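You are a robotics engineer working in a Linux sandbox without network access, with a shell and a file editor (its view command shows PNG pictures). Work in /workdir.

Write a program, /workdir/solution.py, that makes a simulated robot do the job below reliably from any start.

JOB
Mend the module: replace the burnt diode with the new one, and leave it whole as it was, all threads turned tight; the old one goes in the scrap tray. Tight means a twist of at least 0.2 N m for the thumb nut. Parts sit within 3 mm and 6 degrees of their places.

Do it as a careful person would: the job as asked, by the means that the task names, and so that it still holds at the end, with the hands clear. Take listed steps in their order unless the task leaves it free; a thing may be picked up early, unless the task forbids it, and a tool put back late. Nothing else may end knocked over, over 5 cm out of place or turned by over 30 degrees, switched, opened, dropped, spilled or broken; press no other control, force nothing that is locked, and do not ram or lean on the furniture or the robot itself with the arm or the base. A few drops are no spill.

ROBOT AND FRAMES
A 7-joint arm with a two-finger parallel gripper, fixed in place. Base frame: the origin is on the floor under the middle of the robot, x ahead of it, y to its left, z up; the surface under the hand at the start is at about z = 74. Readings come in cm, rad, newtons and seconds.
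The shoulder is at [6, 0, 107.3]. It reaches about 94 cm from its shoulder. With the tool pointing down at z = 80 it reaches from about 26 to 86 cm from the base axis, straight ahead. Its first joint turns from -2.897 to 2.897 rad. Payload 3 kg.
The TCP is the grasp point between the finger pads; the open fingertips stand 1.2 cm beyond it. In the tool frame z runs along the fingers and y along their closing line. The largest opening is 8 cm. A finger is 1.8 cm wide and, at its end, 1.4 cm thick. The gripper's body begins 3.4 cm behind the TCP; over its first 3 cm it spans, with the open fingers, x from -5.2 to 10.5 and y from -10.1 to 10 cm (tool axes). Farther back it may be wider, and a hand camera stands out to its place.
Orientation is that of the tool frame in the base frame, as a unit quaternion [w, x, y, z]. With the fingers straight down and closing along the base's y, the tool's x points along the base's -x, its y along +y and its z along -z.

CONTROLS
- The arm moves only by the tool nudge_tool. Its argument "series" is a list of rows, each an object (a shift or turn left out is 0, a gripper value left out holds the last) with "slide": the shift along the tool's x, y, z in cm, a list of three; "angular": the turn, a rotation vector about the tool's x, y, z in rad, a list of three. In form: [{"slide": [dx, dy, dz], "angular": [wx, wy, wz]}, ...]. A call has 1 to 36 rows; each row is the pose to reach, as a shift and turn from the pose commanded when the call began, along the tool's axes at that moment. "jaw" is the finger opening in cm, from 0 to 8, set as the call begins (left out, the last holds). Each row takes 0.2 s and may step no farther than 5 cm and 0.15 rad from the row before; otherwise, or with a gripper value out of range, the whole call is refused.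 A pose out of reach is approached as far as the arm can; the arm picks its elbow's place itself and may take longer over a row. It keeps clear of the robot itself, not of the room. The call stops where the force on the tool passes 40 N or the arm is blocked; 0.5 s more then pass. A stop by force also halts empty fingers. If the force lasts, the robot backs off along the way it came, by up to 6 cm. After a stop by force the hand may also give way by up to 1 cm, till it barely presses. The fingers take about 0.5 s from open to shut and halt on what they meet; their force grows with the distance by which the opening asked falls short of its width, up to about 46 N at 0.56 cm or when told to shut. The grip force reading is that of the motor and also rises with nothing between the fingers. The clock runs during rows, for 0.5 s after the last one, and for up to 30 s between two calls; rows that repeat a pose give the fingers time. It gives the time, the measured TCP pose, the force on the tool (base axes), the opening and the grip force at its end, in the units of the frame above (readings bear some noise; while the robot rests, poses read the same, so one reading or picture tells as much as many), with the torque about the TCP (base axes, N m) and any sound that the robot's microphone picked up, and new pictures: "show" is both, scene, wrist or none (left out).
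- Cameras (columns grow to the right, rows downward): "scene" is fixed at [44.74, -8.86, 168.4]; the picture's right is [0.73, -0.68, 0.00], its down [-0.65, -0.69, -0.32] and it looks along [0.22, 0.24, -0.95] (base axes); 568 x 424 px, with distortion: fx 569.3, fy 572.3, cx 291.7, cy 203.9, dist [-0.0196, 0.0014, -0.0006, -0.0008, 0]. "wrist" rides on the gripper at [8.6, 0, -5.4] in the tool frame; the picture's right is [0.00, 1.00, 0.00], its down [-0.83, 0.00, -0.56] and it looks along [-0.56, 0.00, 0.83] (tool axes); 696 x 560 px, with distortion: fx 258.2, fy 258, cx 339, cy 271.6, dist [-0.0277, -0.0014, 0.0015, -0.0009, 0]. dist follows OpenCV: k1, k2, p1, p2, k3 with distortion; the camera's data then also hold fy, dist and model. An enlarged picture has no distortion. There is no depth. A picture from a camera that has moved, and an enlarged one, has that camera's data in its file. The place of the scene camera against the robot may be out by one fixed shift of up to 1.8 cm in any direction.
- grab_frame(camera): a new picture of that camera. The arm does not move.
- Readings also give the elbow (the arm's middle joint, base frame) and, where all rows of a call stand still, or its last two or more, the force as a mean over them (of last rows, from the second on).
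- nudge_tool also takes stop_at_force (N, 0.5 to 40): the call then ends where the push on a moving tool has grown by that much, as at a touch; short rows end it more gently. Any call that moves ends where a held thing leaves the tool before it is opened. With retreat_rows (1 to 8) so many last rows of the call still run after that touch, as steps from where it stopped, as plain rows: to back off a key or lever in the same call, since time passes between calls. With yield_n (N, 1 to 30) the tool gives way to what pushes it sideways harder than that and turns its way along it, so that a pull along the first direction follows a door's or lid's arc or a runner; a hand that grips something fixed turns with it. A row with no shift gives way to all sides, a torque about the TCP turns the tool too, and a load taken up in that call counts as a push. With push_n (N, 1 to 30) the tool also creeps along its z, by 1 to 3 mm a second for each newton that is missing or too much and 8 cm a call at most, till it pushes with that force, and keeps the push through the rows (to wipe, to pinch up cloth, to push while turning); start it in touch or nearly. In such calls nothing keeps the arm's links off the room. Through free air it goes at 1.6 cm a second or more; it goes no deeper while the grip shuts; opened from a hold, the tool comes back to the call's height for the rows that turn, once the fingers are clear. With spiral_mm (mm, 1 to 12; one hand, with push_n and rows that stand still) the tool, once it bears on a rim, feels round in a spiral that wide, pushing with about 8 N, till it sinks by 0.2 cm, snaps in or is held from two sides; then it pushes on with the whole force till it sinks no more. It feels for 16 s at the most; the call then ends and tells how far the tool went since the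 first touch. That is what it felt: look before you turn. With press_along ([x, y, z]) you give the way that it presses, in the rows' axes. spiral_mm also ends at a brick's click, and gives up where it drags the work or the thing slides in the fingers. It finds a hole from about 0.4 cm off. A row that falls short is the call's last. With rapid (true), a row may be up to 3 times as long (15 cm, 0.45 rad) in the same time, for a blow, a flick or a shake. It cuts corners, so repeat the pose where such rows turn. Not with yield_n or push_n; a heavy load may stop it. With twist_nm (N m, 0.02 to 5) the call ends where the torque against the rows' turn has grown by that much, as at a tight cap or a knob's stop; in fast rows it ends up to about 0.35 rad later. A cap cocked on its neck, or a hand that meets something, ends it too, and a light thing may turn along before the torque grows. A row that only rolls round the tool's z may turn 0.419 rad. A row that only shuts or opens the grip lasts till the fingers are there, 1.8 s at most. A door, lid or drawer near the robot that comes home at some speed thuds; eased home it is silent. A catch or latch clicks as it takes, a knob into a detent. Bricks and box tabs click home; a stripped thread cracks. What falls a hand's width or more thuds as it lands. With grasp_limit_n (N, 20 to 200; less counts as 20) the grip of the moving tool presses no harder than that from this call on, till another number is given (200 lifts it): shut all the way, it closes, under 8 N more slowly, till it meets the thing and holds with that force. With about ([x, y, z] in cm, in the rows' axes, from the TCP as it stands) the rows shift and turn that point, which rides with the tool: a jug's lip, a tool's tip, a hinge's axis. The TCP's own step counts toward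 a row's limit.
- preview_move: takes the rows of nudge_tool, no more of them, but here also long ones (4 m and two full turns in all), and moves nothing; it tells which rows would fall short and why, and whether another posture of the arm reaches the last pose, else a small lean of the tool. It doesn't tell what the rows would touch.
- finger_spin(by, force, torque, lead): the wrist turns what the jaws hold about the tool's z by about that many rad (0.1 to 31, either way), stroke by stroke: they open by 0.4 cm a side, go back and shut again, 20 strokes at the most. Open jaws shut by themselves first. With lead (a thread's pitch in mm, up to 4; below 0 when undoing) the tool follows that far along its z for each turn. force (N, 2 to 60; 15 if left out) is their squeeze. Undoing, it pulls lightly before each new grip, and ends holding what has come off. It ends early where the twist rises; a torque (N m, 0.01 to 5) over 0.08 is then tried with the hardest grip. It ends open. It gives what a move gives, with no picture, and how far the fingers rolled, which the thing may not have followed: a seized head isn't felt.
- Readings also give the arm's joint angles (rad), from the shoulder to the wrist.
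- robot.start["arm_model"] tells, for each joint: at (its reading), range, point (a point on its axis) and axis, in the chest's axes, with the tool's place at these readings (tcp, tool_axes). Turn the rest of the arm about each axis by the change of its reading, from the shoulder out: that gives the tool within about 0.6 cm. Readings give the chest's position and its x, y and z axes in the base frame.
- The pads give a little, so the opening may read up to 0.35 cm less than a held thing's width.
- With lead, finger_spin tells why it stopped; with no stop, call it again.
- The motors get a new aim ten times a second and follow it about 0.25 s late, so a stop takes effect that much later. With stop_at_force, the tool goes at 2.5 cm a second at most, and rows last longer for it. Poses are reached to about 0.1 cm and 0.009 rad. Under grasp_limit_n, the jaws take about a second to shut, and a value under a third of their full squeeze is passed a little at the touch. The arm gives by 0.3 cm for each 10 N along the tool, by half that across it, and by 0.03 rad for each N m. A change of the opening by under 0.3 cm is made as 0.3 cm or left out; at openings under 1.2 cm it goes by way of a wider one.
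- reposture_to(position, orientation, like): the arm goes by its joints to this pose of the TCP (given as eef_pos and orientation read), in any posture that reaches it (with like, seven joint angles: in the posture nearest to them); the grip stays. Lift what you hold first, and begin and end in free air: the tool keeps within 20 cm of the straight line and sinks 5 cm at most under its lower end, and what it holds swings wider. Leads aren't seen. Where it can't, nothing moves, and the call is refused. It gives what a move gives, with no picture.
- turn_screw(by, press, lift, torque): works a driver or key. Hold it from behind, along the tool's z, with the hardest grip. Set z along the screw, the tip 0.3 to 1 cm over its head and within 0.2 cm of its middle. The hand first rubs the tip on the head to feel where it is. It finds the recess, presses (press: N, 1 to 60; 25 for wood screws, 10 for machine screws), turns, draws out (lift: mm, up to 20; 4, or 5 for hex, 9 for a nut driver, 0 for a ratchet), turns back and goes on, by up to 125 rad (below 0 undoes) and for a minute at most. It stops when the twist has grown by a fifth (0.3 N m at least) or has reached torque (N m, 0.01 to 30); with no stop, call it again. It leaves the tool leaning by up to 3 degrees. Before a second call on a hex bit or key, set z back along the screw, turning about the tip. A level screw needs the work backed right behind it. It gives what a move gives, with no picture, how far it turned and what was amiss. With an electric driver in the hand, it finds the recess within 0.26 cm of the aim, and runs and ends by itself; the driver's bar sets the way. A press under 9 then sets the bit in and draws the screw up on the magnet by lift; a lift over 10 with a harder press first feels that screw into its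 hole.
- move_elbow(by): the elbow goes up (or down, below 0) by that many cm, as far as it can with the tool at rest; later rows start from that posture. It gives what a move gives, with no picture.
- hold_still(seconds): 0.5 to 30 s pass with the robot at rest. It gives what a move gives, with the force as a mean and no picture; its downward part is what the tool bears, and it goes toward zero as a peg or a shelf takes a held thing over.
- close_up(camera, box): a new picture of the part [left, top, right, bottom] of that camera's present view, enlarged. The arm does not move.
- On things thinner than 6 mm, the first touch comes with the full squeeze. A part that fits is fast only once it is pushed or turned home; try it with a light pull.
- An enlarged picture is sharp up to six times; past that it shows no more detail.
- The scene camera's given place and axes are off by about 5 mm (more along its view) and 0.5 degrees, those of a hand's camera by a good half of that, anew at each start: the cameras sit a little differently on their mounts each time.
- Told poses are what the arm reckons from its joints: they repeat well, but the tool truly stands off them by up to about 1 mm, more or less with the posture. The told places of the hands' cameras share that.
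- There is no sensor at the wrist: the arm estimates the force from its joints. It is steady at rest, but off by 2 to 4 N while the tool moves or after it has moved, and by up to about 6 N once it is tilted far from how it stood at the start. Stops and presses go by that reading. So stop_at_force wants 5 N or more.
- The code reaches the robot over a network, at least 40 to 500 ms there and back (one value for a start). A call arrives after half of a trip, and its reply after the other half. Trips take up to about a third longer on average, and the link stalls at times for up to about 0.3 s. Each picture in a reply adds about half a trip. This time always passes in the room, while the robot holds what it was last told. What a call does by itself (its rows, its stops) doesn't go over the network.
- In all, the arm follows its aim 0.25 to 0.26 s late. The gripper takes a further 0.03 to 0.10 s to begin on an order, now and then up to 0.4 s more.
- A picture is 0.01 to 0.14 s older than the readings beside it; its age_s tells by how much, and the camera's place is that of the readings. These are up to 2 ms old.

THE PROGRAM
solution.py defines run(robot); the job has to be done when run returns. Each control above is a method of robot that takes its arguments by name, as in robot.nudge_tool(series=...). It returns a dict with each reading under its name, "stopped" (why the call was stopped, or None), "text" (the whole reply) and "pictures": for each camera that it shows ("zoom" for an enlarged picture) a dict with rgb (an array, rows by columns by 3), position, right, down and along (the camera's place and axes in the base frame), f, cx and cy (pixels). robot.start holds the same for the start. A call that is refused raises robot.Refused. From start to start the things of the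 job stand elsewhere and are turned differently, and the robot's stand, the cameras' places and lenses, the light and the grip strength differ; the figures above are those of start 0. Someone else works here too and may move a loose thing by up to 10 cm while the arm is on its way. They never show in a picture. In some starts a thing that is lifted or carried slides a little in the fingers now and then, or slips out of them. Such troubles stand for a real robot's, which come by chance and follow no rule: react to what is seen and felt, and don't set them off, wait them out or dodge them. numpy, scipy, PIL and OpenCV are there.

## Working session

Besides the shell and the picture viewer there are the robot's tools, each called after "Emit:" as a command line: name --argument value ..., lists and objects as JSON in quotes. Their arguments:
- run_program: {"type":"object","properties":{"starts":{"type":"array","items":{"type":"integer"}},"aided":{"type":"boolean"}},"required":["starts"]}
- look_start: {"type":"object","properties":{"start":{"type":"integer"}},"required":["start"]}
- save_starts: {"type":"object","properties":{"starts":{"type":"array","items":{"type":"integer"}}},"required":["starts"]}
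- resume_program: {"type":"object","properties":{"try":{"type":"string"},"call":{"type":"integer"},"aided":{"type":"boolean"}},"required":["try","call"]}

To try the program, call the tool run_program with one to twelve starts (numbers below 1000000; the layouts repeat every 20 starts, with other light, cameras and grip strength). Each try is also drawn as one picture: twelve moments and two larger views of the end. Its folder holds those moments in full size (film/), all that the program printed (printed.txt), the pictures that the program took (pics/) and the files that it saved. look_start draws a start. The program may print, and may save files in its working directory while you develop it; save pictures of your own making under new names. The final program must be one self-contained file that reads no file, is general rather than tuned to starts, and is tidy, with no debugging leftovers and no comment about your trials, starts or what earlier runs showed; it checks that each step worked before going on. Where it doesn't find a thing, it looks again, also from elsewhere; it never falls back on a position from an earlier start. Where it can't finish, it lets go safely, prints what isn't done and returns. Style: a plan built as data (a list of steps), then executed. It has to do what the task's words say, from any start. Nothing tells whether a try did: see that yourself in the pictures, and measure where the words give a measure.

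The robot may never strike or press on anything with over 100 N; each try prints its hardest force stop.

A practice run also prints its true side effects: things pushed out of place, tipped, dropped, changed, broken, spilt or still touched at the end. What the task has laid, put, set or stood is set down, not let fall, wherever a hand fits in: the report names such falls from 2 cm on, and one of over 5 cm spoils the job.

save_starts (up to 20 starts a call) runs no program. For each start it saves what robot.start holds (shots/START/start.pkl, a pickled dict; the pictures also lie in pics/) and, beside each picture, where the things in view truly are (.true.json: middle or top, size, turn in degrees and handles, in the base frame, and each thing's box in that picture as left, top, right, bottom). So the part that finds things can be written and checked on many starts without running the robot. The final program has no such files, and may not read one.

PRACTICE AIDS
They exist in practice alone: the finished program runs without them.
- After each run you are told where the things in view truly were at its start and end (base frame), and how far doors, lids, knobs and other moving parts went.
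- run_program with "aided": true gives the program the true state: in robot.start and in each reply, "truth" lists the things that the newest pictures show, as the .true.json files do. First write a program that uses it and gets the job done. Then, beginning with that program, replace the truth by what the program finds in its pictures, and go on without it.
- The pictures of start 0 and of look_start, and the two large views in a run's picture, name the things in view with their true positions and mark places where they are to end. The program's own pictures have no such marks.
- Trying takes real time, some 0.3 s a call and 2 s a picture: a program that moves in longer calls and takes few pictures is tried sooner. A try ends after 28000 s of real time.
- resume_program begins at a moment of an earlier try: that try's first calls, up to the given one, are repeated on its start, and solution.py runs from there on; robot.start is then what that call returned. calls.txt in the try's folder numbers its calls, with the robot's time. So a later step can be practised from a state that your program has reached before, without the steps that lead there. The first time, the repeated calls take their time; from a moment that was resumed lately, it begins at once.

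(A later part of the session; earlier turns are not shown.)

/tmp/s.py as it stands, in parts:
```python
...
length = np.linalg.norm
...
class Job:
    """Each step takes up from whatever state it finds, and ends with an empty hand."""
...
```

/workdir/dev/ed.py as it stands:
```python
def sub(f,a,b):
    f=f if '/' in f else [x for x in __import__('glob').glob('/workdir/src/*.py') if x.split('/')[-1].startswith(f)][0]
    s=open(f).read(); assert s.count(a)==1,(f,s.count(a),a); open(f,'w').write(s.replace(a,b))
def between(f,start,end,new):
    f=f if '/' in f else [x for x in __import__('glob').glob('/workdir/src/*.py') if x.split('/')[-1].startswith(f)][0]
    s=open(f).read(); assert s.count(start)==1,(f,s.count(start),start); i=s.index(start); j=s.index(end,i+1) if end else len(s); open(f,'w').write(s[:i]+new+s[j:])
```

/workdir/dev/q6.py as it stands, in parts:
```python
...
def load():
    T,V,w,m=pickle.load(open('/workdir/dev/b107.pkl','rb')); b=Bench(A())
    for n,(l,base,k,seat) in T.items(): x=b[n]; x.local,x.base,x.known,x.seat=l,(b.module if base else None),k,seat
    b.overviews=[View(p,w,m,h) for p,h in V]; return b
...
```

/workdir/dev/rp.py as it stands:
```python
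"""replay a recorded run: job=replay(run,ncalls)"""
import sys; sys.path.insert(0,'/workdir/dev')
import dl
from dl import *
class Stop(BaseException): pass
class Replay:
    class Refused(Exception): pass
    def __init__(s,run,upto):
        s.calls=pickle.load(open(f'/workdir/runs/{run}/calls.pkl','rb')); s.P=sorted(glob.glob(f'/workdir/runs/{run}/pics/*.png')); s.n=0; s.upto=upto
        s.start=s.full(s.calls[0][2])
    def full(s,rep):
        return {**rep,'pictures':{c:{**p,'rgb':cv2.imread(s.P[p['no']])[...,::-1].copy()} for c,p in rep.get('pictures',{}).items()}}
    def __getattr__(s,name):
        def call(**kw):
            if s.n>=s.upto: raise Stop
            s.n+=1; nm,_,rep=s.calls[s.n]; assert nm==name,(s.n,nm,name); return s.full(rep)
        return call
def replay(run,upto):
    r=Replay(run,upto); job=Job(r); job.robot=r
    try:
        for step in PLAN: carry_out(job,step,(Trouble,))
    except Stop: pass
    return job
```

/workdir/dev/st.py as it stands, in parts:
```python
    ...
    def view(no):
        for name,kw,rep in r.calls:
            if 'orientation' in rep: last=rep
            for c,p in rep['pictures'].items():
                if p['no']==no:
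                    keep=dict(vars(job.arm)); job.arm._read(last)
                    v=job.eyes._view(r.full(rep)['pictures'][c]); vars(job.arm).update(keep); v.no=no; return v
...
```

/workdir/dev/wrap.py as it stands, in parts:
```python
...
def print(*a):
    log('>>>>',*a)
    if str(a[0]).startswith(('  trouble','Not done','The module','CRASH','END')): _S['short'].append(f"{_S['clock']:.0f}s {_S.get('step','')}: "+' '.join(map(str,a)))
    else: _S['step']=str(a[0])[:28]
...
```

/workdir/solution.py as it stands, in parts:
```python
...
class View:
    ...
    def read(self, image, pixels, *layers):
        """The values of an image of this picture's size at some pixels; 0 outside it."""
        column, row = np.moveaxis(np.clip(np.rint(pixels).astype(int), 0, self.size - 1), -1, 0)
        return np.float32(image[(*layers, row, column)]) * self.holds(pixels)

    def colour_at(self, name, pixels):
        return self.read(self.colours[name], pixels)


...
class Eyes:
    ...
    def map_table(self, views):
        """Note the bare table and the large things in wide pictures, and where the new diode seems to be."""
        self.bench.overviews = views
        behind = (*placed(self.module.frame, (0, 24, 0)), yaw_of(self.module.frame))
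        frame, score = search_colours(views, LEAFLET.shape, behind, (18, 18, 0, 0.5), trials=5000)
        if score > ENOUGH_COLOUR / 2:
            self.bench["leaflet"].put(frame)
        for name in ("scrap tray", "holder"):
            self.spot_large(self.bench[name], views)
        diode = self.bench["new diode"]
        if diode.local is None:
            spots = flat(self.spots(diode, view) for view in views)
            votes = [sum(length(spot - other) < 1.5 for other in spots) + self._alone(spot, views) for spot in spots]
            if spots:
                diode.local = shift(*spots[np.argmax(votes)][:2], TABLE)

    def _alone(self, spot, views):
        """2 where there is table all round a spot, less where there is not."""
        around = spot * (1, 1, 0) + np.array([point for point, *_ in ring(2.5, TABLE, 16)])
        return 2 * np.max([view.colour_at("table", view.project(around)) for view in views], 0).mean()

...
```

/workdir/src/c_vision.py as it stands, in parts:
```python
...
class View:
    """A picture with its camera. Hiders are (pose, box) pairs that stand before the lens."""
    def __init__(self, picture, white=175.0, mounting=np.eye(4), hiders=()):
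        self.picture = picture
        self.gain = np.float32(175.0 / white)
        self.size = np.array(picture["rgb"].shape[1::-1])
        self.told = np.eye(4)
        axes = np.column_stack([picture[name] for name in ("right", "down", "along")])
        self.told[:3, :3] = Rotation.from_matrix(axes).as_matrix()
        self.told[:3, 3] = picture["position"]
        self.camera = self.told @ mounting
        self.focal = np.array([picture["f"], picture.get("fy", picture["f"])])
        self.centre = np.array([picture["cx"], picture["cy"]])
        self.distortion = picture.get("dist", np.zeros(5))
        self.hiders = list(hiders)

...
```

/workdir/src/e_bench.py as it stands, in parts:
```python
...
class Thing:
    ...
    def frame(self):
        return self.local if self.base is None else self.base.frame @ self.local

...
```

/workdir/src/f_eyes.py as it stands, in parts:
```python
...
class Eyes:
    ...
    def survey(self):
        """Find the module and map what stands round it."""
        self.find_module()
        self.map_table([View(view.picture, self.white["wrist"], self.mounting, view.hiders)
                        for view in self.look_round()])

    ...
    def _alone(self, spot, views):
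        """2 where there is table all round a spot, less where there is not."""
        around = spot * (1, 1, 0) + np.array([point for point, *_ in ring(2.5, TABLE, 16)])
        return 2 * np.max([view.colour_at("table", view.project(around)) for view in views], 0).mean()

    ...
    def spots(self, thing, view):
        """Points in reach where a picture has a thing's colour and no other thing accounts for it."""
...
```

```bash
cd /workdir/dev; export PYTHONPATH=$PYTHONPATH:.; export OMP_NUM_THREADS=1 OPENBLAS_NUM_THREADS=1; cat dl.py | head -20; cat > z9.py <<'E'
from rp import *
def one(run):
    try:
        r=Replay(run,10**6); job=Job(r); job.survey()
    except Exception as e: return run,None
    e=job.eyes; d=job.bench['new diode']; views=job.bench.overviews
    ts=[t for c in r.calls[:30] for t in c[2].get('truth',[]) if t['name']=='diode' and 'centre' in t and length((np.array(t['centre'])-job.module.frame[:3,3])[:2])>12]
    if not ts: return run,None
    true=np.array(ts[0]['centre'])
    scenes=[View(r.full(c[2])['pictures']['scene'],e.white['scene']) for c in r.calls[:r.n+1] if 'scene' in c[2].get('pictures',{})]
    S=[[(s,e._alone(s,views)) for s in e.spots(d,v)] for v in views]
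    C=[(s,e._alone(s,views)) for s in e.spots(d,scenes[0])]
    return run,dict(true=true,S=S,C=C,holder=job.bench['holder'].local,module=job.module.frame)
if __name__=='__main__':
    import multiprocessing as mp
    runs=[os.path.basename(os.path.dirname(f)) for f in sorted(glob.glob('/workdir/runs/04[278]_*/calls.pkl')+glob.glob('/workdir/runs/039_*/calls.pkl')+glob.glob('/workdir/runs/02[23]_*/calls.pkl'))]
    with mp.Pool(2) as p: R=p.map(one,runs)
    pickle.dump(R,open('z9.pkl','wb'))
E
time python z9.py 2>&1 | tail -5; python - <<'E'
import pickle,numpy as np
np.set_printoptions(precision=1,suppress=True,linewidth=200)
R=pickle.load(open('z9.pkl','rb'))
for run,d in R:
    if d is None: print(run,None); continue
    S=[x for v in d['S'] for x in v]; L=np.linalg.norm
    def pick(S,w=1,rad=1.5):
        if not S: return 99
        v=[sum(L((s-o)[:2])<rad for o,_ in S)+w*a for s,a in S]; return L((S[int(np.argmax(v))][0]-d['true'])[:2])
    good=[round(a,1) for s,a in S if L((s-d['true'])[:2])<2.5]; bad=[round(a,1) for s,a in S if L((s-d['true'])[:2])>=2.5]
    gc=[round(a,1) for s,a in d['C'] if L((s-d['true'])[:2])<3]; bc=[round(a,1) for s,a in d['C'] if L((s-d['true'])[:2])>=3]
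    print(run,'%.1f %.1f %.1f'%(pick(S),pick(S+d['C'],1,2.5),pick(S+d['C'],3,2.5)),np.array(good),np.array(sorted(bad)[-3:]),np.array(gc),np.array(sorted(bc)[-3:]),(np.linalg.inv(d['module'])@[*d['true'],1])[:2], None if d['holder'] is None else round(L((d['holder'][:3,3]-d['true'])[:2]),1))
E
```

```text
import sys, glob, json, pickle, os, time
import numpy as np, cv2
np.set_printoptions(precision=3, suppress=True, linewidth=200)
def source(upto='z'):
    return ''.join(open(f).read() for f in sorted(glob.glob('/workdir/src/*.py')) if os.path.basename(f)[0]<=upto)
exec(compile(source(),'src','exec'),globals())
def pic(path):
    path=path[:-4] if path.endswith('.png') else path
    d=json.load(open(path+'.json')); d['rgb']=cv2.imread(path+'.png')[...,::-1].copy(); return d
def overlay(view,items,hiders=(),k=1):
    im=np.clip(255*(view.rgb/255)**0.7,0,255).astype(np.uint8)[...,::-1].copy()
    if k!=1: im=cv2.resize(im,None,fx=k,fy=k,interpolation=cv2.INTER_CUBIC)
    for shape,T in items:
        s=EdgeScan(view,shape,inverse(view.camera)@T,0.1,hiders)
        if not len(s.points): continue
        m,w=s.nearest(np.zeros(len(s.points)),0.025)
        for p,ww in zip(s.start,w):
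            cv2.circle(im,tuple(np.rint(((p+.5)*k-.5)*8).astype(int).tolist()),9,(0,255,0) if ww>0.12 else (0,0,255),-1,cv2.LINE_AA,3)
    return im
def tile(ims,cols,sc=1,out='/workdir/dev/t.png'):
022_start102 9.9 9.6 1.2 [2.] [1.1 1.1 1.4] [2.] [] [-24.9  -4. ] 8.3
022_start107 0.3 18.4 0.9 [1.6] [1.  1.2 1.3] [1.7] [1.  1.2] [-32.7  16. ] 15.1
022_start108 0.3 0.3 0.3 [2.  2.  1.9] [1.  1.4 1.5] [2.] [0.3 0.7 1. ] [-11.   16.9] 19.0
022_start109 0.5 0.9 0.9 [1.8 1.5 1.5] [0.7 0.8 1.1] [2.] [1.  1.1] [-20.9   0.4] 9.6
022_start110 0.3 11.5 52.3 [1.6] [1.1 1.4 1.5] [1.6] [1.1 1.2 2. ] [-27.9  11.4] 8.5
022_start111 0.4 0.4 0.4 [1.5 1.3 1.4] [1.  1.  1.5] [] [2.] [-20.3  -4. ] 10.4
022_start112 0.8 0.4 0.4 [2. 2.] [0.7 0.9 1.2] [2.] [-1.5  1.3  1.4] [-16.6  18. ] 11.4
022_start113 0.5 0.5 0.5 [1.5 1.6] [0.6 1.  1.2] [] [-0.] [-30.1   4.4] 6.9
022_start114 0.7 0.7 0.7 [2.  2.  1.9] [0.7 1.  1. ] [1.9] [2. 2. 2.] [-21.7  -6.7] 15.0
022_start115 1.2 1.2 1.2 [1.7 1.9] [0.7 1.1 1.2] [1.7] [1.1 1.5] [-27.5   5.8] 9.0
023_start107 0.4 18.6 0.4 [1.4] [1.  1.2 1.3] [1.4] [1.  1.2] [-32.5  16.4] 15.4
023_start114 0.7 0.7 0.7 [2. 2. 2.] [0.4 0.7 1. ] [1.9] [2. 2. 2.] [-21.7  -6.8] 15.1
023_start116 0.2 0.2 0.2 [1.4 1.4] [0.9 1.1 1.2] [1.4] [2. 2.] [-28.9   7.5] 6.7
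023_start117 0.4 1.2 1.2 [1.9 1.9 1.9] [0.5 0.7 1. ] [1.9] [1.5] [-26.4  -5.3] 10.9
023_start118 None
023_start119 None
023_start120 1.1 1.1 1.1 [1.9 1.9] [-0.1  0.5  1. ] [1.7] [1. 2. 2.] [-30.   10.9] 9.1
023_start121 21.0 0.2 0.2 [1.7 1.7] [1.  1.2 1.4] [1.7] [] [-26.4 -19. ] 20.1
023_start122 1.1 6.9 59.1 [2.] [1.2 1.3 1.5] [] [2.] [-24.9  -3.7] 8.0
023_start123 9.1 9.8 0.2 [1.7] [1.  1.  1.5] [1.7] [1.  1.2 1.2] [-27.1  14.4] 6.5
023_start124 0.3 10.4 1.6 [1.5] [1.2 1.4 1.5] [1.6] [-0.1  0.   1.1] [-28.7   6.8] 6.3
023_start125 0.4 0.4 0.4 [2. 2. 2.] [-0.8 -0.4  0.5] [2.] [1.2] [-19.   15.5] 8.4
039_start126 0.4 0.5 0.5 [1.6 1.6] [1. 1. 1.] [1.6] [0.4] [-29.7   1.9] 6.8
039_start129 0.4 1.4 1.4 [1.8 1.6 1.6] [0.7 1.  2. ] [2.] [] [-20.9   0.5] 9.5
039_start131 0.5 0.3 0.3 [1.5 1.5 1.4] [1.  1.5 1.5] [1.5] [1.1] [-20.2  -3.5] 9.8
039_start132 1.0 1.0 1.0 [2. 2.] [0.5 0.9 1.2] [2.] [] [-16.6  17.9] 12.1
039_start133 0.4 1.2 1.2 [1.2 1.3] [1.  1.2 2. ] [1.9] [1.1] [-30.1   4.4] 6.9
039_start134 0.1 1.6 1.6 [2. 2. 2.] [0.7 1.2 1.2] [2.] [1.1] [-21.7  -6.5] 15.5
039_start135 0.7 1.0 1.0 [1.7 1.8] [0.7 1.  1.2] [1.9] [] [-27.5   5.8] 9.1
039_start136 0.3 1.8 1.8 [1.4 1.4] [0.  0.2 1. ] [1.8] [0.4 0.7] [-29.1   7.1] 6.9
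039_start137 0.3 0.3 0.3 [1.9 1.9 1.9] [0.5 1.  1. ] [1.9] [-0.8  0.   1. ] [-26.3  -5.4] 10.9
039_start138 18.5 19.3 19.3 [] [1.2 1.2 1.4] [1.7] [1.] [-28.6  20.8] 16.9
042_start127 0.9 18.4 0.2 [1.7] [0.2 0.9 1. ] [1.9] [1.2 1.9 2. ] [-33.   15.7] 14.9
042_start132 0.7 0.7 0.7 [2. 2.] [0.5 0.9 1.1] [2.] [] [-16.8  17.7] 11.9
042_start135 0.7 1.0 1.0 [1.7 1.8] [0.7 1.1 1.2] [1.9] [] [-27.5   5.7] 9.0
042_start136 0.1 1.8 1.8 [1.5 1.4] [1. 1. 2.] [1.8] [0.5 0.7] [-29.    7.3] 6.9
042_start139 0.2 0.2 0.2 [1.9 1.9 1.9] [1.3 1.4 1.5] [1.9] [1.4] [-22.7  -4. ] 8.2
042_start140 33.4 33.7 1.0 [1.9] [-0.3 -0.   0.6] [1.9] [1.5] [-30.1  10.8] 9.1
042_start141 0.9 1.8 1.8 [1.7 1.7] [1.2 1.2 1.5] [1.8] [1.] [-26.3 -19.6] 20.8
042_start142 0.9 0.4 0.4 [2. 2.] [1.3 1.4 1.4] [2.] [-2.  0.  2.] [-25.1  -3.5] 7.7
042_start143 9.9 9.9 0.3 [1.7] [1.  1.1 1.4] [1.6] [1.2] [-27.   14.5] 6.7
042_start146 0.2 0.9 0.9 [1.6 1.6] [1.2 1.2 1.3] [1.9] [0.7] [-29.6   2.1] 7.1
047_start144 10.5 10.5 0.6 [1.4] [0.7 0.9 1.2] [1.1] [-0.3  0. ] [-28.9   6.4] 7.2
047_start145 0.4 1.7 1.7 [2. 2.] [-0.3  0.6  1.2] [2.] [0.7] [-19.2  15.2] 8.0
047_start147 0.5 1.5 1.5 [1.7] [0.8 0.9 1. ] [1.7] [1.2] [-32.7  15.9] 15.1
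047_start149 0.3 1.0 1.0 [1.7 1.6 1.5] [0.8 1.  1.2] [2.] [] [-20.8   0.6] 9.6
047_start150 11.6 10.2 10.2 [1.7] [0.9 1.1 1.1] [1.7] [0. 1.] [-28.2  11.1] 8.2
047_start151 0.5 0.5 0.5 [1.5 1.5 1.5] [0.7 1.4 1.5] [1.6] [2.] [-20.2  -3.6] 10.0
047_start153 0.6 2.4 2.4 [1.6 1.6] [-0.1  0.1  1.2] [1.8] [] [-30.    4.5] 7.0
047_start154 0.3 0.3 0.3 [2. 2. 2.] [0.2 0.3 0.7] [2.] [0.8] [-21.7  -6.8] 15.0
047_start157 0.4 0.4 0.4 [1.9 1.9 1.9] [1.  1.2 1.6] [1.9] [1.2 1.4] [-26.4  -5.1] 10.7
048_start152 1.0 1.5 1.5 [2. 2.] [1.2 1.3 1.6] [2.] [1.] [-16.5  17.9] 12.1
048_start155 0.3 0.3 0.3 [1.9 1.9] [1.2 1.2 1.2] [1.7] [0.6] [-27.5   5.8] 9.1
048_start156 0.4 0.7 0.7 [1.3 1.4] [0.6 0.8 1. ] [1.8] [1.2 2. ] [-29.    7.3] 6.4
048_start158 18.3 19.4 19.4 [] [1.2 1.4 1.5] [1.7] [0.] [-29.   20.4] 16.6
048_start159 0.3 0.6 0.6 [1.9 1.9 2. ] [1.3 1.5 1.5] [2.] [-1.4 -1.3] [-22.6  -3.8] 8.1
048_start160 0.3 0.3 0.3 [1.9 1.9] [-0.3 -0.3  0.5] [1.7] [2. 2. 2.] [-30.1  11. ] 9.5
048_start161 0.4 1.6 1.6 [1.7 1.7] [0.9 1.2 1.4] [1.9] [1.4 2.  2. ] [-26.3 -19.4] 20.5
048_start162 0.9 1.0 1.0 [2. 2.] [1.2 1.4 1.5] [2.] [1.2] [-24.9  -3.9] 8.1
048_start163 9.6 9.6 0.8 [1.6] [1.2 1.2 1.5] [1.7] [] [-27.1  14.2] 6.4
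048_start166 0.3 0.3 0.3 [1.6 1.6 1.5] [0.  0.1 0.7] [1.4] [-1.6 -0.4  0.7] [-29.7   2.1] 7.1
048_start168 0.2 0.2 0.2 [2.  2.  1.9] [1.  1.5 1.5] [2.] [2.] [-11.3  16.8] 18.2
048_start172 0.7 12.4 0.7 [2. 2.] [1.  1.2 1.2] [2.] [1.2] [-16.6  17.9] 11.8
real	1m34.702s
user	3m1.943s
sys	0m1.935s
```

```bash
cd /workdir/dev; python - <<'E'
import pickle,numpy as np
R=[(r,d) for r,d in pickle.load(open('z9.pkl','rb')) if d]; L=np.linalg.norm
for scene in (0,1):
  for w in (1,3,6,12,100):
    out=[]
    for run,d in R:
        S=[x for v in d['S'] for x in v]; V=S+(d['C'] if scene else [])
        v=[sum(L((s-o)[:2])<(2.5 if scene else 1.5) for o,_ in V)+w*a for s,a in S]; e=L((S[int(np.argmax(v))][0]-d['true'])[:2])
        if e>4: out.append(f'{run[-3:]}:{e:.0f}')
    print(scene,w,len(out),out)
E
```

```text
0 1 10 ['102:10', '121:21', '123:9', '138:18', '140:33', '143:10', '144:11', '150:12', '158:18', '163:10']
0 3 4 ['133:18', '138:18', '136:63', '158:18']
0 6 4 ['133:18', '138:18', '136:63', '158:18']
0 12 5 ['129:22', '133:18', '138:19', '136:63', '158:18']
0 100 7 ['111:7', '129:22', '131:7', '133:18', '138:19', '136:63', '158:19']
1 1 15 ['102:10', '107:18', '110:11', '107:19', '122:7', '123:10', '124:10', '138:19', '127:18', '140:34', '143:10', '144:11', '150:10', '158:19', '163:10']
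1 3 4 ['133:18', '138:19', '150:10', '158:19']
1 6 4 ['133:18', '138:19', '136:63', '158:19']
1 12 4 ['133:18', '138:19', '136:63', '158:19']
1 100 7 ['111:7', '129:22', '131:7', '133:18', '138:19', '136:63', '158:19']
```

```bash
cd /workdir/dev; export PYTHONPATH=$PYTHONPATH:.; python - <<'E'
from ed import *
sub('f',"""            votes = [sum(length(spot - other) < 1.5 for other in spots) + self._alone(spot, views) for spot in spots]
""","""            votes = [sum(length(spot - other) < 1.5 for other in spots) + 6 * self._alone(spot, views)
                     for spot in spots]
""")
sub('f','''        """2 where there is table all round a spot, less where there is not."""''','''        """1 where there is table all round a spot, less where there is not."""''')
sub('f',"return 2 * np.max([view.colour_at(\"table\"","return np.max([view.colour_at(\"table\"")
E
cd ..; cat src/*.py > solution.py; python -c "import ast;ast.parse(open('solution.py').read())"; awk 'length>120' solution.py; wc solution.py; grep -n "^class Clues\|^# ---" solution.py | head -40; sed -n 125,140p solution.py; for f in src/*.py; do echo $f; head -3 $f | cut -c1-40; echo ...; tail -3 $f | cut -c1-60 | cat -A | cut -c1-60; done
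```

```text
  2260  13184 113314 solution.py
16:# ---------------------------------------------------------------------------------------------
18:# ---------------------------------------------------------------------------------------------
132:# ---------------------------------------------------------------------------------------------
134:# ---------------------------------------------------------------------------------------------
238:# ---------------------------------------------------------------------------------------------
240:# ---------------------------------------------------------------------------------------------
425:# ---------------------------------------------------------------------------------------------
427:# ---------------------------------------------------------------------------------------------
552:class Clues(View):
604:# ---------------------------------------------------------------------------------------------
606:# ---------------------------------------------------------------------------------------------
749:# ---------------------------------------------------------------------------------------------
751:# ---------------------------------------------------------------------------------------------
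848:# ---------------------------------------------------------------------------------------------
851:# ---------------------------------------------------------------------------------------------
1061:# ---------------------------------------------------------------------------------------------
1063:# ---------------------------------------------------------------------------------------------
1494:# ---------------------------------------------------------------------------------------------
1496:# ---------------------------------------------------------------------------------------------
1838:# ---------------------------------------------------------------------------------------------
1840:# ---------------------------------------------------------------------------------------------

def surface(box, step):
    """Points on all faces of a box, edges included."""
    points = lattice(*[np.linspace(low, high, int(np.ceil((high - low) / step)) + 1) for low, high in box.T])
    return points[np.isclose(points[:, None], box).any((1, 2))]


# ---------------------------------------------------------------------------------------------
# Shapes: edges to fit, coloured patches to search for, boxes that hide and obstruct
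# ---------------------------------------------------------------------------------------------


def segment(start, end, step, normal=UP, other_normal=None):
    """Edge samples: point, direction, and the normals of the two faces that meet there."""
    start, end = np.array(start, float), np.array(end, float)
    span = length(end - start)
src/a_geometry.py
"""Mend a solar module: swap the burnt d

Lengths are in cm, angles in rad. A pose
...
    return points[np.isclose(points[:, None], box).any((1, 2
$
$
src/b_shapes.py
# --------------------------------------
# Shapes: edges to fit, coloured patches
# --------------------------------------
...
TRAY, HOLDER, LEAFLET = tray_kind(), holder_kind(), leaflet_
$
$
src/c_vision.py
# --------------------------------------
# Pictures
# --------------------------------------
...
    return level_poses(best[:1])[0], scores.max()$
$
$
src/d_arm.py
# --------------------------------------
# The arm. A stance is a tool pose as si
# faces, seen from above) and lean (a tu
...
        return self._order(self.robot.finger_spin, **argumen
$
$
src/e_bench.py
# --------------------------------------
# What is where, and where the hand has 
# --------------------------------------
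...
        return places$
$
$
src/f_eyes.py
# --------------------------------------
# Looking for things
# --------------------------------------
...
        self.bench.note(thing, frame)$
        return True$
$
src/g_job.py
# --------------------------------------
# The work
# --------------------------------------
...
    else:$
        print("The module is mended.")$
    attempt(job.withdraw, troubles=troubles)$
```

```bash
cd /workdir; echo >> src/f_eyes.py; cat src/*.py > solution.py; python -c "import ast;ast.parse(open('solution.py').read())"; sed -n 1833,1842p solution.py; grep -n -i "truth\|open(\|debug\|trial\|start 0" solution.py | head; cp solution.py final_v1.py
```

```text
        if share < ENOUGH_EDGES or share + score < ENOUGH_PROOF:
            return False
        self.bench.note(thing, frame)
        return True


# ---------------------------------------------------------------------------------------------
# The work
# ---------------------------------------------------------------------------------------------

716:    trials = random.uniform(-1.3, 1.3, (4000, count))
718:        score = -(trials ** 2).sum(1) * 0.01 * sum(len(slope) for _, slope in scans) / count
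722:            columns = np.clip(np.rint(trials @ slope[::every].T).astype(int) + scan.half, 0, 2 * scan.half)
724:        best = trials[np.argsort(-score)[:40]]
725:        trials = np.vstack([best, np.repeat(best, 40, 0) + random.normal(0, step * 0.6, (1600, count))])
829:        trials = frames[:, None] @ centre @ poses(np.vstack([np.zeros(6), changes])) @ inverse(centre)
830:        scores = score(trials.reshape(-1, 4, 4), 0.7 * step, 150).reshape(len(frames), -1)
831:        frames = best_apart(kind, trials[np.arange(len(trials)), scores.argmax(1)], scores.max(1), count)
836:def search_colours(views, shape, place, spread, trials=1000):
840:    places = place + random.uniform(-1, 1, (trials, 4)) * spread
```

Emit:
run_program --starts '[5000,5001,5002,5003,5004,5005,5006,5007,5008,5009]'

```text
start 5000: the program ran to its end; ended at 793 s after 306 calls; force stops 0; side effects: none; picture: runs/049_start5000/film.png
truly, at the start (base frame, cm): upturned module middle [63.1, 10.0, 77.1], turned -84.0 degrees; diode box lid middle [63.1, 10.0, 77.8], turned -84.0 degrees; diode middle [70.5, 41.1, 75.3], turned -135.0 degrees; thumb nut middle [62.6, 14.9, 80.1], turned -84.0 degrees; thumb nut middle [63.7, 5.0, 80.1], turned -84.0 degrees; scrap tray top [63.8, -17.2, 74.4], turned -90.0 degrees; scrap tray middle [63.8, -17.2, 75.4], turned -90.0 degrees
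truly, at the end (base frame, cm): upturned module middle [62.6, 10.8, 77.1], turned -83.0 degrees; diode box lid middle [62.7, 10.7, 77.8], turned -83.0 degrees; thumb nut middle [62.0, 15.7, 80.1], turned -43.0 degrees; thumb nut middle [63.2, 5.8, 80.1], turned 62.0 degrees; burnt diode middle [63.4, -17.2, 75.7], turned -136.0 degrees; scrap tray top [63.8, -17.2, 74.4], turned -90.0 degrees; diode holder middle [65.8, 32.8, 74.8], turned -90.0 degrees; scrap tray middle [63.8, -17.2, 75.4], turned -90.0 degrees
survey the table
find the scrap tray
find the new diode
take off the first thumb nut
take off the second thumb nut
take off the lid
look at the heat sink
take off the heat sink
look at the diodes
put the burnt diode in the scrap tray
plug in the new diode
put the heat sink back
put the lid back
screw the second thumb nut on tight
screw the first thumb nut on tight
The module is mended.

start 5001: the program ran to its end; ended at 741 s after 314 calls; force stops 0; side effects: none; picture: runs/049_start5001/film.png
truly, at the start (base frame, cm): upturned module middle [33.3, 59.3, 77.1], turned -43.0 degrees; diode box lid middle [33.3, 59.3, 77.8], turned -43.0 degrees; diode middle [0.9, 63.3, 75.3], turned -71.0 degrees; thumb nut middle [29.7, 62.7, 80.1], turned -43.0 degrees; thumb nut middle [36.9, 55.8, 80.1], turned -43.0 degrees; scrap tray top [50.2, 40.0, 74.4], turned -45.0 degrees
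truly, at the end (base frame, cm): upturned module middle [33.2, 59.5, 77.1], turned -43.0 degrees; diode box lid middle [33.3, 59.5, 77.8], turned -43.0 degrees; thumb nut middle [29.6, 63.0, 80.1], turned 97.0 degrees; thumb nut middle [36.8, 56.1, 80.1], turned 90.0 degrees; burnt diode middle [50.1, 39.9, 75.7], turned -89.0 degrees; scrap tray top [50.3, 40.1, 74.4], turned -45.0 degrees; scrap tray middle [50.3, 40.1, 75.4], turned -45.0 degrees; diode holder middle [16.3, 76.8, 74.8], turned -45.0 degrees; leaflet middle [47.6, 80.4, 87.3], turned -41.0 degrees
survey the table
find the scrap tray
find the new diode
take off the first thumb nut
take off the second thumb nut
take off the lid
look at the heat sink
take off the heat sink
  trouble: it slipped out of the fingers
look at the diodes
put the burnt diode in the scrap tray
plug in the new diode
put the heat sink back
put the lid back
screw the second thumb nut on tight
screw the first thumb nut on tight
The module is mended.

start 5002: the program ran to its end; ended at 730 s after 300 calls; force stops 0; side effects: none; picture: runs/049_start5002/film.png
truly, at the start (base frame, cm): upturned module middle [36.6, 55.3, 77.1], turned -49.0 degrees; diode box lid middle [36.6, 55.3, 77.8], turned -49.0 degrees; diode middle [17.4, 71.7, 75.3], turned -33.0 degrees; thumb nut middle [33.3, 59.0, 80.1], turned -49.0 degrees; thumb nut middle [39.9, 51.5, 80.1], turned -49.0 degrees; scrap tray top [57.3, 40.0, 74.4], turned -45.0 degrees; diode holder middle [23.3, 76.8, 74.8], turned -45.0 degrees; scrap tray middle [57.3, 40.0, 75.4], turned -45.0 degrees
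truly, at the end (base frame, cm): upturned module middle [36.1, 55.5, 77.1], turned -50.0 degrees; diode box lid middle [36.1, 55.6, 77.8], turned -49.0 degrees; thumb nut middle [32.9, 59.3, 80.1], turned 113.0 degrees; thumb nut middle [39.3, 51.7, 80.1], turned 119.0 degrees; burnt diode middle [55.7, 39.8, 75.0], turned -90.0 degrees; scrap tray top [57.3, 40.1, 74.4], turned -45.0 degrees; scrap tray middle [57.3, 40.1, 75.4], turned -45.0 degrees; diode holder middle [23.3, 76.8, 74.8], turned -45.0 degrees
survey the table
find the scrap tray
find the new diode
take off the first thumb nut
take off the second thumb nut
take off the lid
look at the heat sink
take off the heat sink
look at the diodes
put the burnt diode in the scrap tray
plug in the new diode
put the heat sink back
put the lid back
screw the second thumb nut on tight
screw the first thumb nut on tight
The module is mended.

start 5003: the program ran to its end; ended at 768 s after 307 calls; force stops 0; side effects: none; picture: runs/049_start5003/film.png
truly, at the start (base frame, cm): upturned module middle [38.8, 43.2, 77.1], turned -45.0 degrees; diode box lid middle [38.8, 43.2, 77.8], turned -45.0 degrees; diode middle [29.7, 72.5, 75.3], turned 159.0 degrees; thumb nut middle [35.2, 46.7, 80.1], turned -45.0 degrees; thumb nut middle [42.3, 39.6, 80.1], turned -45.0 degrees; scrap tray top [60.8, 29.4, 74.4], turned -45.0 degrees; diode holder middle [26.9, 66.2, 74.8], turned -45.0 degrees
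truly, at the end (base frame, cm): upturned module middle [38.4, 43.1, 77.1], turned -45.0 degrees; diode box lid middle [38.4, 43.1, 77.8], turned -46.0 degrees; thumb nut middle [34.8, 46.6, 80.1], turned 121.0 degrees; thumb nut middle [41.9, 39.6, 80.1], turned 103.0 degrees; burnt diode middle [59.5, 29.2, 75.0], turned -90.0 degrees; scrap tray top [60.8, 29.4, 74.4], turned -45.0 degrees; scrap tray middle [60.8, 29.4, 75.4], turned -45.0 degrees; diode holder middle [26.9, 66.2, 74.8], turned -45.0 degrees
survey the table
find the scrap tray
find the new diode
take off the first thumb nut
take off the second thumb nut
take off the lid
look at the heat sink
take off the heat sink
look at the diodes
put the burnt diode in the scrap tray
plug in the new diode
put the heat sink back
put the lid back
screw the second thumb nut on tight
screw the first thumb nut on tight
The module is mended.

start 5004: the program ran to its end; ended at 779 s after 315 calls; force stops 0; side effects: none; picture: runs/049_start5004/film.png
truly, at the start (base frame, cm): upturned module middle [36.4, 58.4, 77.1], turned -45.0 degrees; diode box lid middle [36.4, 58.4, 77.8], turned -45.0 degrees; diode middle [20.7, 83.5, 75.3], turned -160.0 degrees; thumb nut middle [32.9, 61.9, 80.1], turned -45.0 degrees; thumb nut middle [39.9, 54.9, 80.1], turned -45.0 degrees; scrap tray top [60.8, 43.6, 74.4], turned -45.0 degrees; scrap tray middle [60.8, 43.6, 75.4], turned -45.0 degrees
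truly, at the end (base frame, cm): upturned module middle [36.1, 58.2, 77.1], turned -45.0 degrees; diode box lid middle [36.2, 58.3, 77.8], turned -44.0 degrees; thumb nut middle [32.6, 61.7, 80.1], turned 125.0 degrees; thumb nut middle [39.7, 54.7, 80.1], turned 126.0 degrees; burnt diode middle [61.1, 43.9, 75.7], turned -90.0 degrees; scrap tray top [60.9, 43.6, 74.4], turned -45.0 degrees; scrap tray middle [60.9, 43.6, 75.4], turned -45.0 degrees; diode holder middle [26.8, 80.3, 74.8], turned -45.0 degrees
survey the table
find the scrap tray
find the new diode
take off the first thumb nut
take off the second thumb nut
take off the lid
look at the heat sink
take off the heat sink
look at the diodes
put the burnt diode in the scrap tray
plug in the new diode
put the heat sink back
put the lid back
screw the second thumb nut on tight
  trouble: it slipped out of the fingers
screw the first thumb nut on tight
The module is mended.

start 5005: the program ran to its end; ended at 789 s after 317 calls; force stops 0; side effects: none; picture: runs/049_start5005/film.png
truly, at the start (base frame, cm): upturned module middle [37.8, 57.7, 77.1], turned -33.0 degrees; diode box lid middle [37.8, 57.7, 77.8], turned -33.0 degrees; diode middle [30.3, 81.1, 75.3], turned 117.0 degrees; thumb nut middle [33.6, 60.5, 80.1], turned -33.0 degrees; thumb nut middle [42.0, 55.0, 80.1], turned -33.0 degrees; scrap tray top [57.3, 40.0, 74.4], turned -45.0 degrees; scrap tray middle [57.3, 40.0, 75.4], turned -45.0 degrees
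truly, at the end (base frame, cm): upturned module middle [38.1, 57.7, 77.1], turned -34.0 degrees; diode box lid middle [38.1, 57.7, 77.8], turned -34.0 degrees; thumb nut middle [33.9, 60.5, 80.1], turned 135.0 degrees; thumb nut middle [42.2, 55.0, 80.1], turned -93.0 degrees; burnt diode middle [55.7, 40.2, 75.0], turned -101.0 degrees; scrap tray top [57.3, 40.0, 74.4], turned -45.0 degrees; scrap tray middle [57.3, 40.0, 75.4], turned -45.0 degrees; diode holder middle [23.3, 76.8, 74.8], turned -45.0 degrees
survey the table
find the scrap tray
find the new diode
take off the first thumb nut
take off the second thumb nut
  trouble: it slipped out of the fingers
take off the lid
look at the heat sink
take off the heat sink
look at the diodes
put the burnt diode in the scrap tray
plug in the new diode
put the heat sink back
put the lid back
screw the second thumb nut on tight
screw the first thumb nut on tight
The module is mended.

start 5006: the program ran to its end; ended at 773 s after 320 calls; force stops 0; side effects: none; picture: runs/049_start5006/film.png
truly, at the start (base frame, cm): upturned module middle [43.0, 57.3, 77.1], turned -47.0 degrees; diode box lid middle [43.0, 57.3, 77.8], turned -47.0 degrees; diode middle [24.2, 80.4, 75.3], turned 157.0 degrees; thumb nut middle [39.5, 61.0, 80.1], turned -47.0 degrees; thumb nut middle [46.4, 53.7, 80.1], turned -47.0 degrees; scrap tray top [64.3, 40.0, 74.4], turned -45.0 degrees; scrap tray middle [64.3, 40.0, 75.4], turned -45.0 degrees
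truly, at the end (base frame, cm): upturned module middle [43.1, 57.2, 77.1], turned -48.0 degrees; diode box lid middle [43.2, 57.2, 77.8], turned -48.0 degrees; thumb nut middle [39.8, 60.9, 80.1], turned 86.0 degrees; thumb nut middle [46.5, 53.5, 80.1], turned 137.0 degrees; burnt diode middle [62.4, 40.0, 75.0], turned -89.0 degrees; scrap tray top [64.4, 40.0, 74.4], turned -45.0 degrees; scrap tray middle [64.4, 40.0, 75.4], turned -45.0 degrees; diode holder middle [30.4, 76.8, 74.8], turned -45.0 degrees
survey the table
find the scrap tray
find the new diode
take off the first thumb nut
take off the second thumb nut
take off the lid
look at the heat sink
take off the heat sink
look at the diodes
put the burnt diode in the scrap tray
plug in the new diode
put the heat sink back
put the lid back
screw the second thumb nut on tight
  trouble: it slipped out of the fingers
screw the first thumb nut on tight
The module is mended.

start 5007: the program ran to its end; ended at 836 s after 306 calls; force stops 0; side effects: none; picture: runs/049_start5007/film.png
truly, at the start (base frame, cm): upturned module middle [61.2, 19.4, 77.1], turned -92.0 degrees; diode box lid middle [61.2, 19.4, 77.8], turned -92.0 degrees; diode middle [78.2, 51.6, 75.3], turned -159.0 degrees; thumb nut middle [61.3, 24.4, 80.1], turned -92.0 degrees; thumb nut middle [61.0, 14.4, 80.1], turned -92.0 degrees; scrap tray top [63.8, -7.2, 74.4], turned -90.0 degrees; scrap tray middle [63.8, -7.2, 75.4], turned -90.0 degrees; diode holder middle [65.8, 42.8, 74.8], turned -90.0 degrees
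truly, at the end (base frame, cm): upturned module middle [61.3, 19.7, 77.1], turned -92.0 degrees; diode box lid middle [61.4, 19.7, 77.8], turned -92.0 degrees; thumb nut middle [61.5, 24.7, 80.1], turned 31.0 degrees; thumb nut middle [61.1, 14.7, 80.1], turned 79.0 degrees; burnt diode middle [62.8, -6.2, 75.0], turned -136.0 degrees; scrap tray top [63.8, -7.2, 74.4], turned -90.0 degrees; scrap tray middle [63.8, -7.2, 75.4], turned -90.0 degrees; diode holder middle [65.8, 42.8, 74.8], turned -90.0 degrees; leaflet middle [88.2, 18.0, 87.3], turned -84.0 degrees
survey the table
find the scrap tray
find the new diode
take off the first thumb nut
take off the second thumb nut
take off the lid
look at the heat sink
take off the heat sink
look at the diodes
put the burnt diode in the scrap tray
plug in the new diode
put the heat sink back
put the lid back
screw the second thumb nut on tight
screw the first thumb nut on tight
The module is mended.

start 5008: the program ran to its end; ended at 708 s after 298 calls; force stops 0; side effects: none; picture: runs/049_start5008/film.png
truly, at the start (base frame, cm): upturned module middle [31.2, 49.5, 77.1], turned -52.0 degrees; diode box lid middle [31.2, 49.5, 77.8], turned -52.0 degrees; diode middle [37.6, 68.7, 75.3], turned 134.0 degrees; thumb nut middle [28.2, 53.4, 80.1], turned -52.0 degrees; thumb nut middle [34.3, 45.5, 80.1], turned -52.0 degrees; scrap tray top [53.7, 36.5, 74.4], turned -45.0 degrees; scrap tray middle [53.7, 36.5, 75.4], turned -45.0 degrees
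truly, at the end (base frame, cm): upturned module middle [30.9, 49.8, 77.1], turned -52.0 degrees; diode box lid middle [30.9, 49.9, 77.8], turned -51.0 degrees; thumb nut middle [27.8, 53.7, 80.1], turned 87.0 degrees; thumb nut middle [34.0, 45.9, 80.1], turned 116.0 degrees; burnt diode middle [52.2, 36.6, 75.0], turned -90.0 degrees; scrap tray top [53.8, 36.5, 74.4], turned -45.0 degrees; scrap tray middle [53.8, 36.5, 75.4], turned -45.0 degrees; diode holder middle [19.8, 73.3, 74.8], turned -45.0 degrees
survey the table
find the scrap tray
find the new diode
take off the first thumb nut
take off the second thumb nut
take off the lid
look at the heat sink
take off the heat sink
look at the diodes
put the burnt diode in the scrap tray
plug in the new diode
put the heat sink back
put the lid back
screw the second thumb nut on tight
screw the first thumb nut on tight
The module is mended.

start 5009: the program ran to its end; ended at 706 s after 296 calls; force stops 0; side effects: none; picture: runs/049_start5009/film.png
truly, at the start (base frame, cm): upturned module middle [41.7, 47.3, 77.1], turned -41.0 degrees; diode box lid middle [41.7, 47.3, 77.8], turned -41.0 degrees; diode middle [26.2, 61.3, 75.3], turned -100.0 degrees; thumb nut middle [37.9, 50.6, 80.1], turned -41.0 degrees; thumb nut middle [45.5, 44.0, 80.1], turned -41.0 degrees; scrap tray top [64.3, 33.0, 74.4], turned -45.0 degrees; diode holder middle [30.4, 69.7, 74.8], turned -45.0 degrees
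truly, at the end (base frame, cm): upturned module middle [41.6, 46.9, 77.1], turned -41.0 degrees; diode box lid middle [41.6, 47.0, 77.8], turned -40.0 degrees; thumb nut middle [37.8, 50.2, 80.1], turned 125.0 degrees; thumb nut middle [45.4, 43.7, 80.1], turned 98.0 degrees; burnt diode middle [64.5, 33.0, 75.7], turned -89.0 degrees; scrap tray top [64.4, 33.0, 74.4], turned -45.0 degrees; scrap tray middle [64.4, 33.0, 75.4], turned -45.0 degrees; diode holder middle [30.4, 69.7, 74.8], turned -45.0 degrees
survey the table
find the scrap tray
find the new diode
take off the first thumb nut
take off the second thumb nut
take off the lid
look at the heat sink
take off the heat sink
look at the diodes
put the burnt diode in the scrap tray
plug in the new diode
put the heat sink back
put the lid back
screw the second thumb nut on tight
screw the first thumb nut on tight
The module is mended.
```

```bash
cd /workdir; ls runs/049_start5000 runs/049_start5000/film; ls runs/049_start5000/pics | head -8;  ls runs/049_start5000/pics | wc -l; tail -30 runs/049_start5000/calls.txt | cut -c1-260; cat runs/049_start5000/printed.txt | tail -3
```

```text
runs/049_start5000:
calls.txt
film
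film.png
pics
printed.txt
solution.py

runs/049_start5000/film:
00_0s.png
01_22s.png
02_71s.png
03_99s.png
04_135s.png
05_176s.png
06_263s.png
07_327s.png
08_411s.png
09_512s.png
10_711s.png
11_793s.png
000_scene.json
000_scene.png
000_wrist.json
000_wrist.png
001_scene.json
001_scene.png
002_wrist.json
002_wrist.png
134
277 686.1 s nudge_tool
278 696.5 s nudge_tool
279 701.2 s nudge_tool
280 704.4 s nudge_tool
281 706.6 s nudge_tool
282 707.7 s nudge_tool
283 711.1 s nudge_tool
284 714.6 s nudge_tool
285 718.5 s nudge_tool
286 722.0 s nudge_tool
287 725.8 s nudge_tool
288 729.4 s nudge_tool
289 733.0 s nudge_tool
290 736.6 s nudge_tool
291 740.2 s nudge_tool
292 743.8 s nudge_tool
293 747.3 s nudge_tool
294 750.9 s nudge_tool
295 754.4 s nudge_tool
296 758.0 s nudge_tool
297 761.5 s nudge_tool
298 762.7 s nudge_tool
299 777.8 s finger_spin
300 779.0 s nudge_tool
301 781.3 s nudge_tool
302 784.5 s nudge_tool
303 784.8 s close_up
304 788.8 s nudge_tool
305 789.1 s close_up
306 792.5 s nudge_tool
screw the second thumb nut on tight
screw the first thumb nut on tight
The module is mended.
```

View /workdir/runs/049_start5000/film.png

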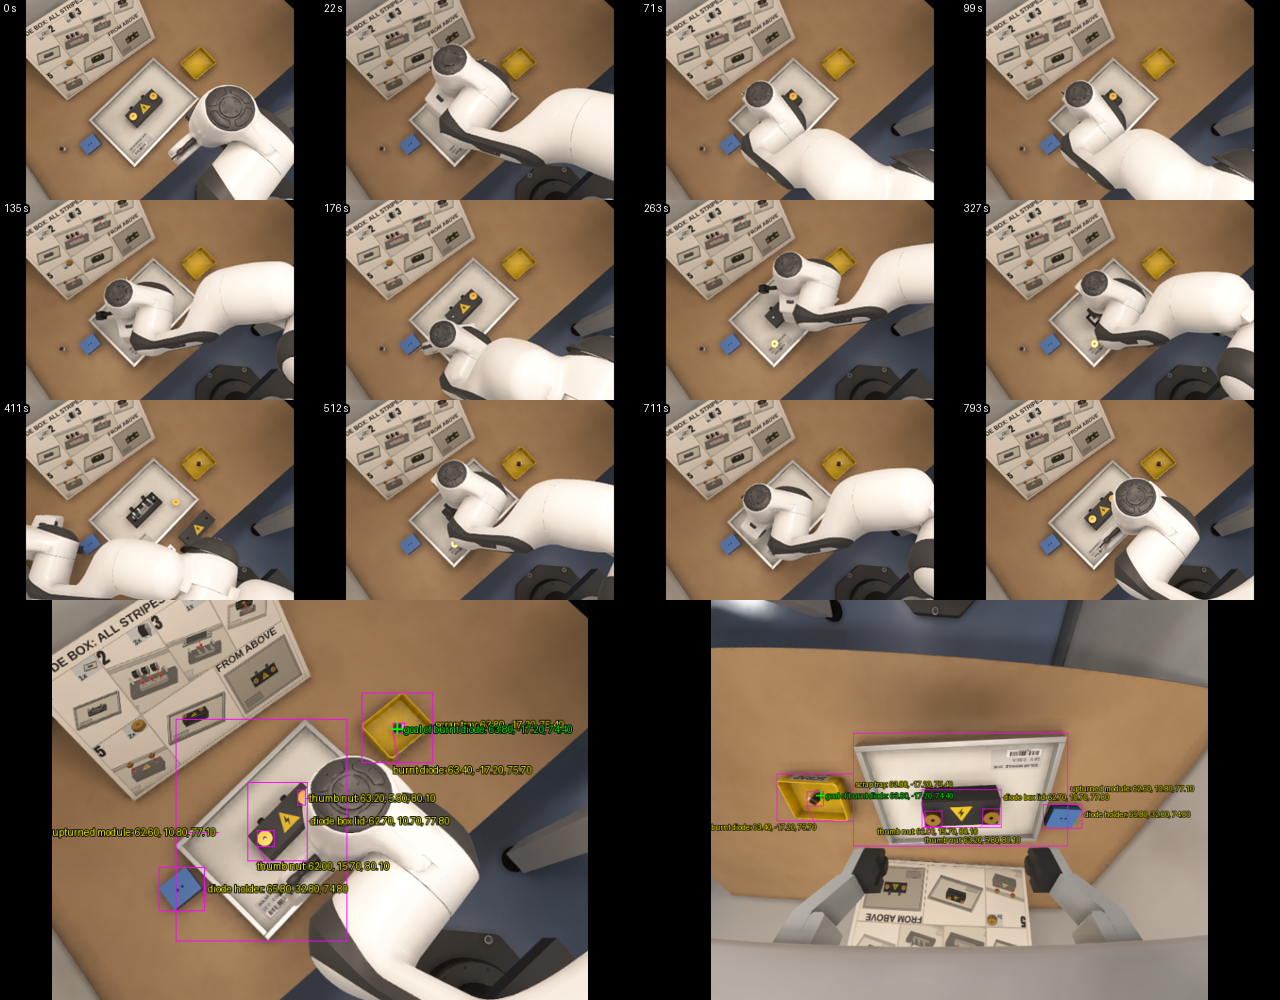

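```bash
cd /workdir; cat > dev/sheet.py <<'E'
import sys,glob,json,cv2,numpy as np
def side(run):
    Z=[(f,json.load(open(f[:-4]+'.json'))) for f in sorted(glob.glob(run+'/pics/*zoom*.png'))]
    p,r=np.array(Z[-1][1]['position']),np.array(Z[-1][1]['right'])
    return [f for f,d in Z[5:] if abs(d['position'][2]-p[2])<0.3 and np.dot(d['right'],r)>0.99 and np.linalg.norm(np.subtract(d['position'],p))<(float(sys.argv[2]) if len(sys.argv)>2 else 3)]
rows=[]
for run in sorted(glob.glob(sys.argv[1])):
    S=side(run); print(run,[s.split('/')[-1][:3] for s in S])
    ims=[]
    for f in [S[k] for k in (-6,-5,-4,-1)] if len(S)>=6 else S[-4:]:
        im=cv2.imread(f); h=im.shape[0]; im=cv2.resize(im[int(h*.2):int(h*.85)],(380,198),interpolation=cv2.INTER_AREA)
        im=(255*(im/255)**0.7).astype(np.uint8); cv2.putText(im,run[-4:]+' '+f.split('/')[-1][:3],(2,12),0,0.45,(0,0,255),1); ims.append(im)
    rows.append(np.hstack(ims+[0*ims[0]]*(4-len(ims))))
for k in range(0,len(rows),5): cv2.imwrite(f'dev/t{k//5}.png',np.vstack(rows[k:k+5]))
E
python dev/sheet.py 'runs/049_*'
```

```text
runs/049_start5000 ['145', '163', '211', '235', '258', '303', '351']
runs/049_start5001 ['136', '174', '223', '246', '270', '314', '360']
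runs/049_start5002 ['134', '153', '202', '226', '250', '299', '345']
runs/049_start5003 ['136', '155', '205', '228', '263', '307', '353']
runs/049_start5004 ['135', '154', '203', '226', '250', '315', '360']
runs/049_start5005 ['159', '178', '228', '251', '275', '319', '364']
runs/049_start5006 ['137', '156', '206', '230', '253', '322', '367']
runs/049_start5007 ['138', '158', '217', '241', '265', '309', '354']
runs/049_start5008 ['134', '153', '204', '228', '253', '299', '343']
runs/049_start5009 ['138', '158', '206', '230', '253', '298', '342']
```

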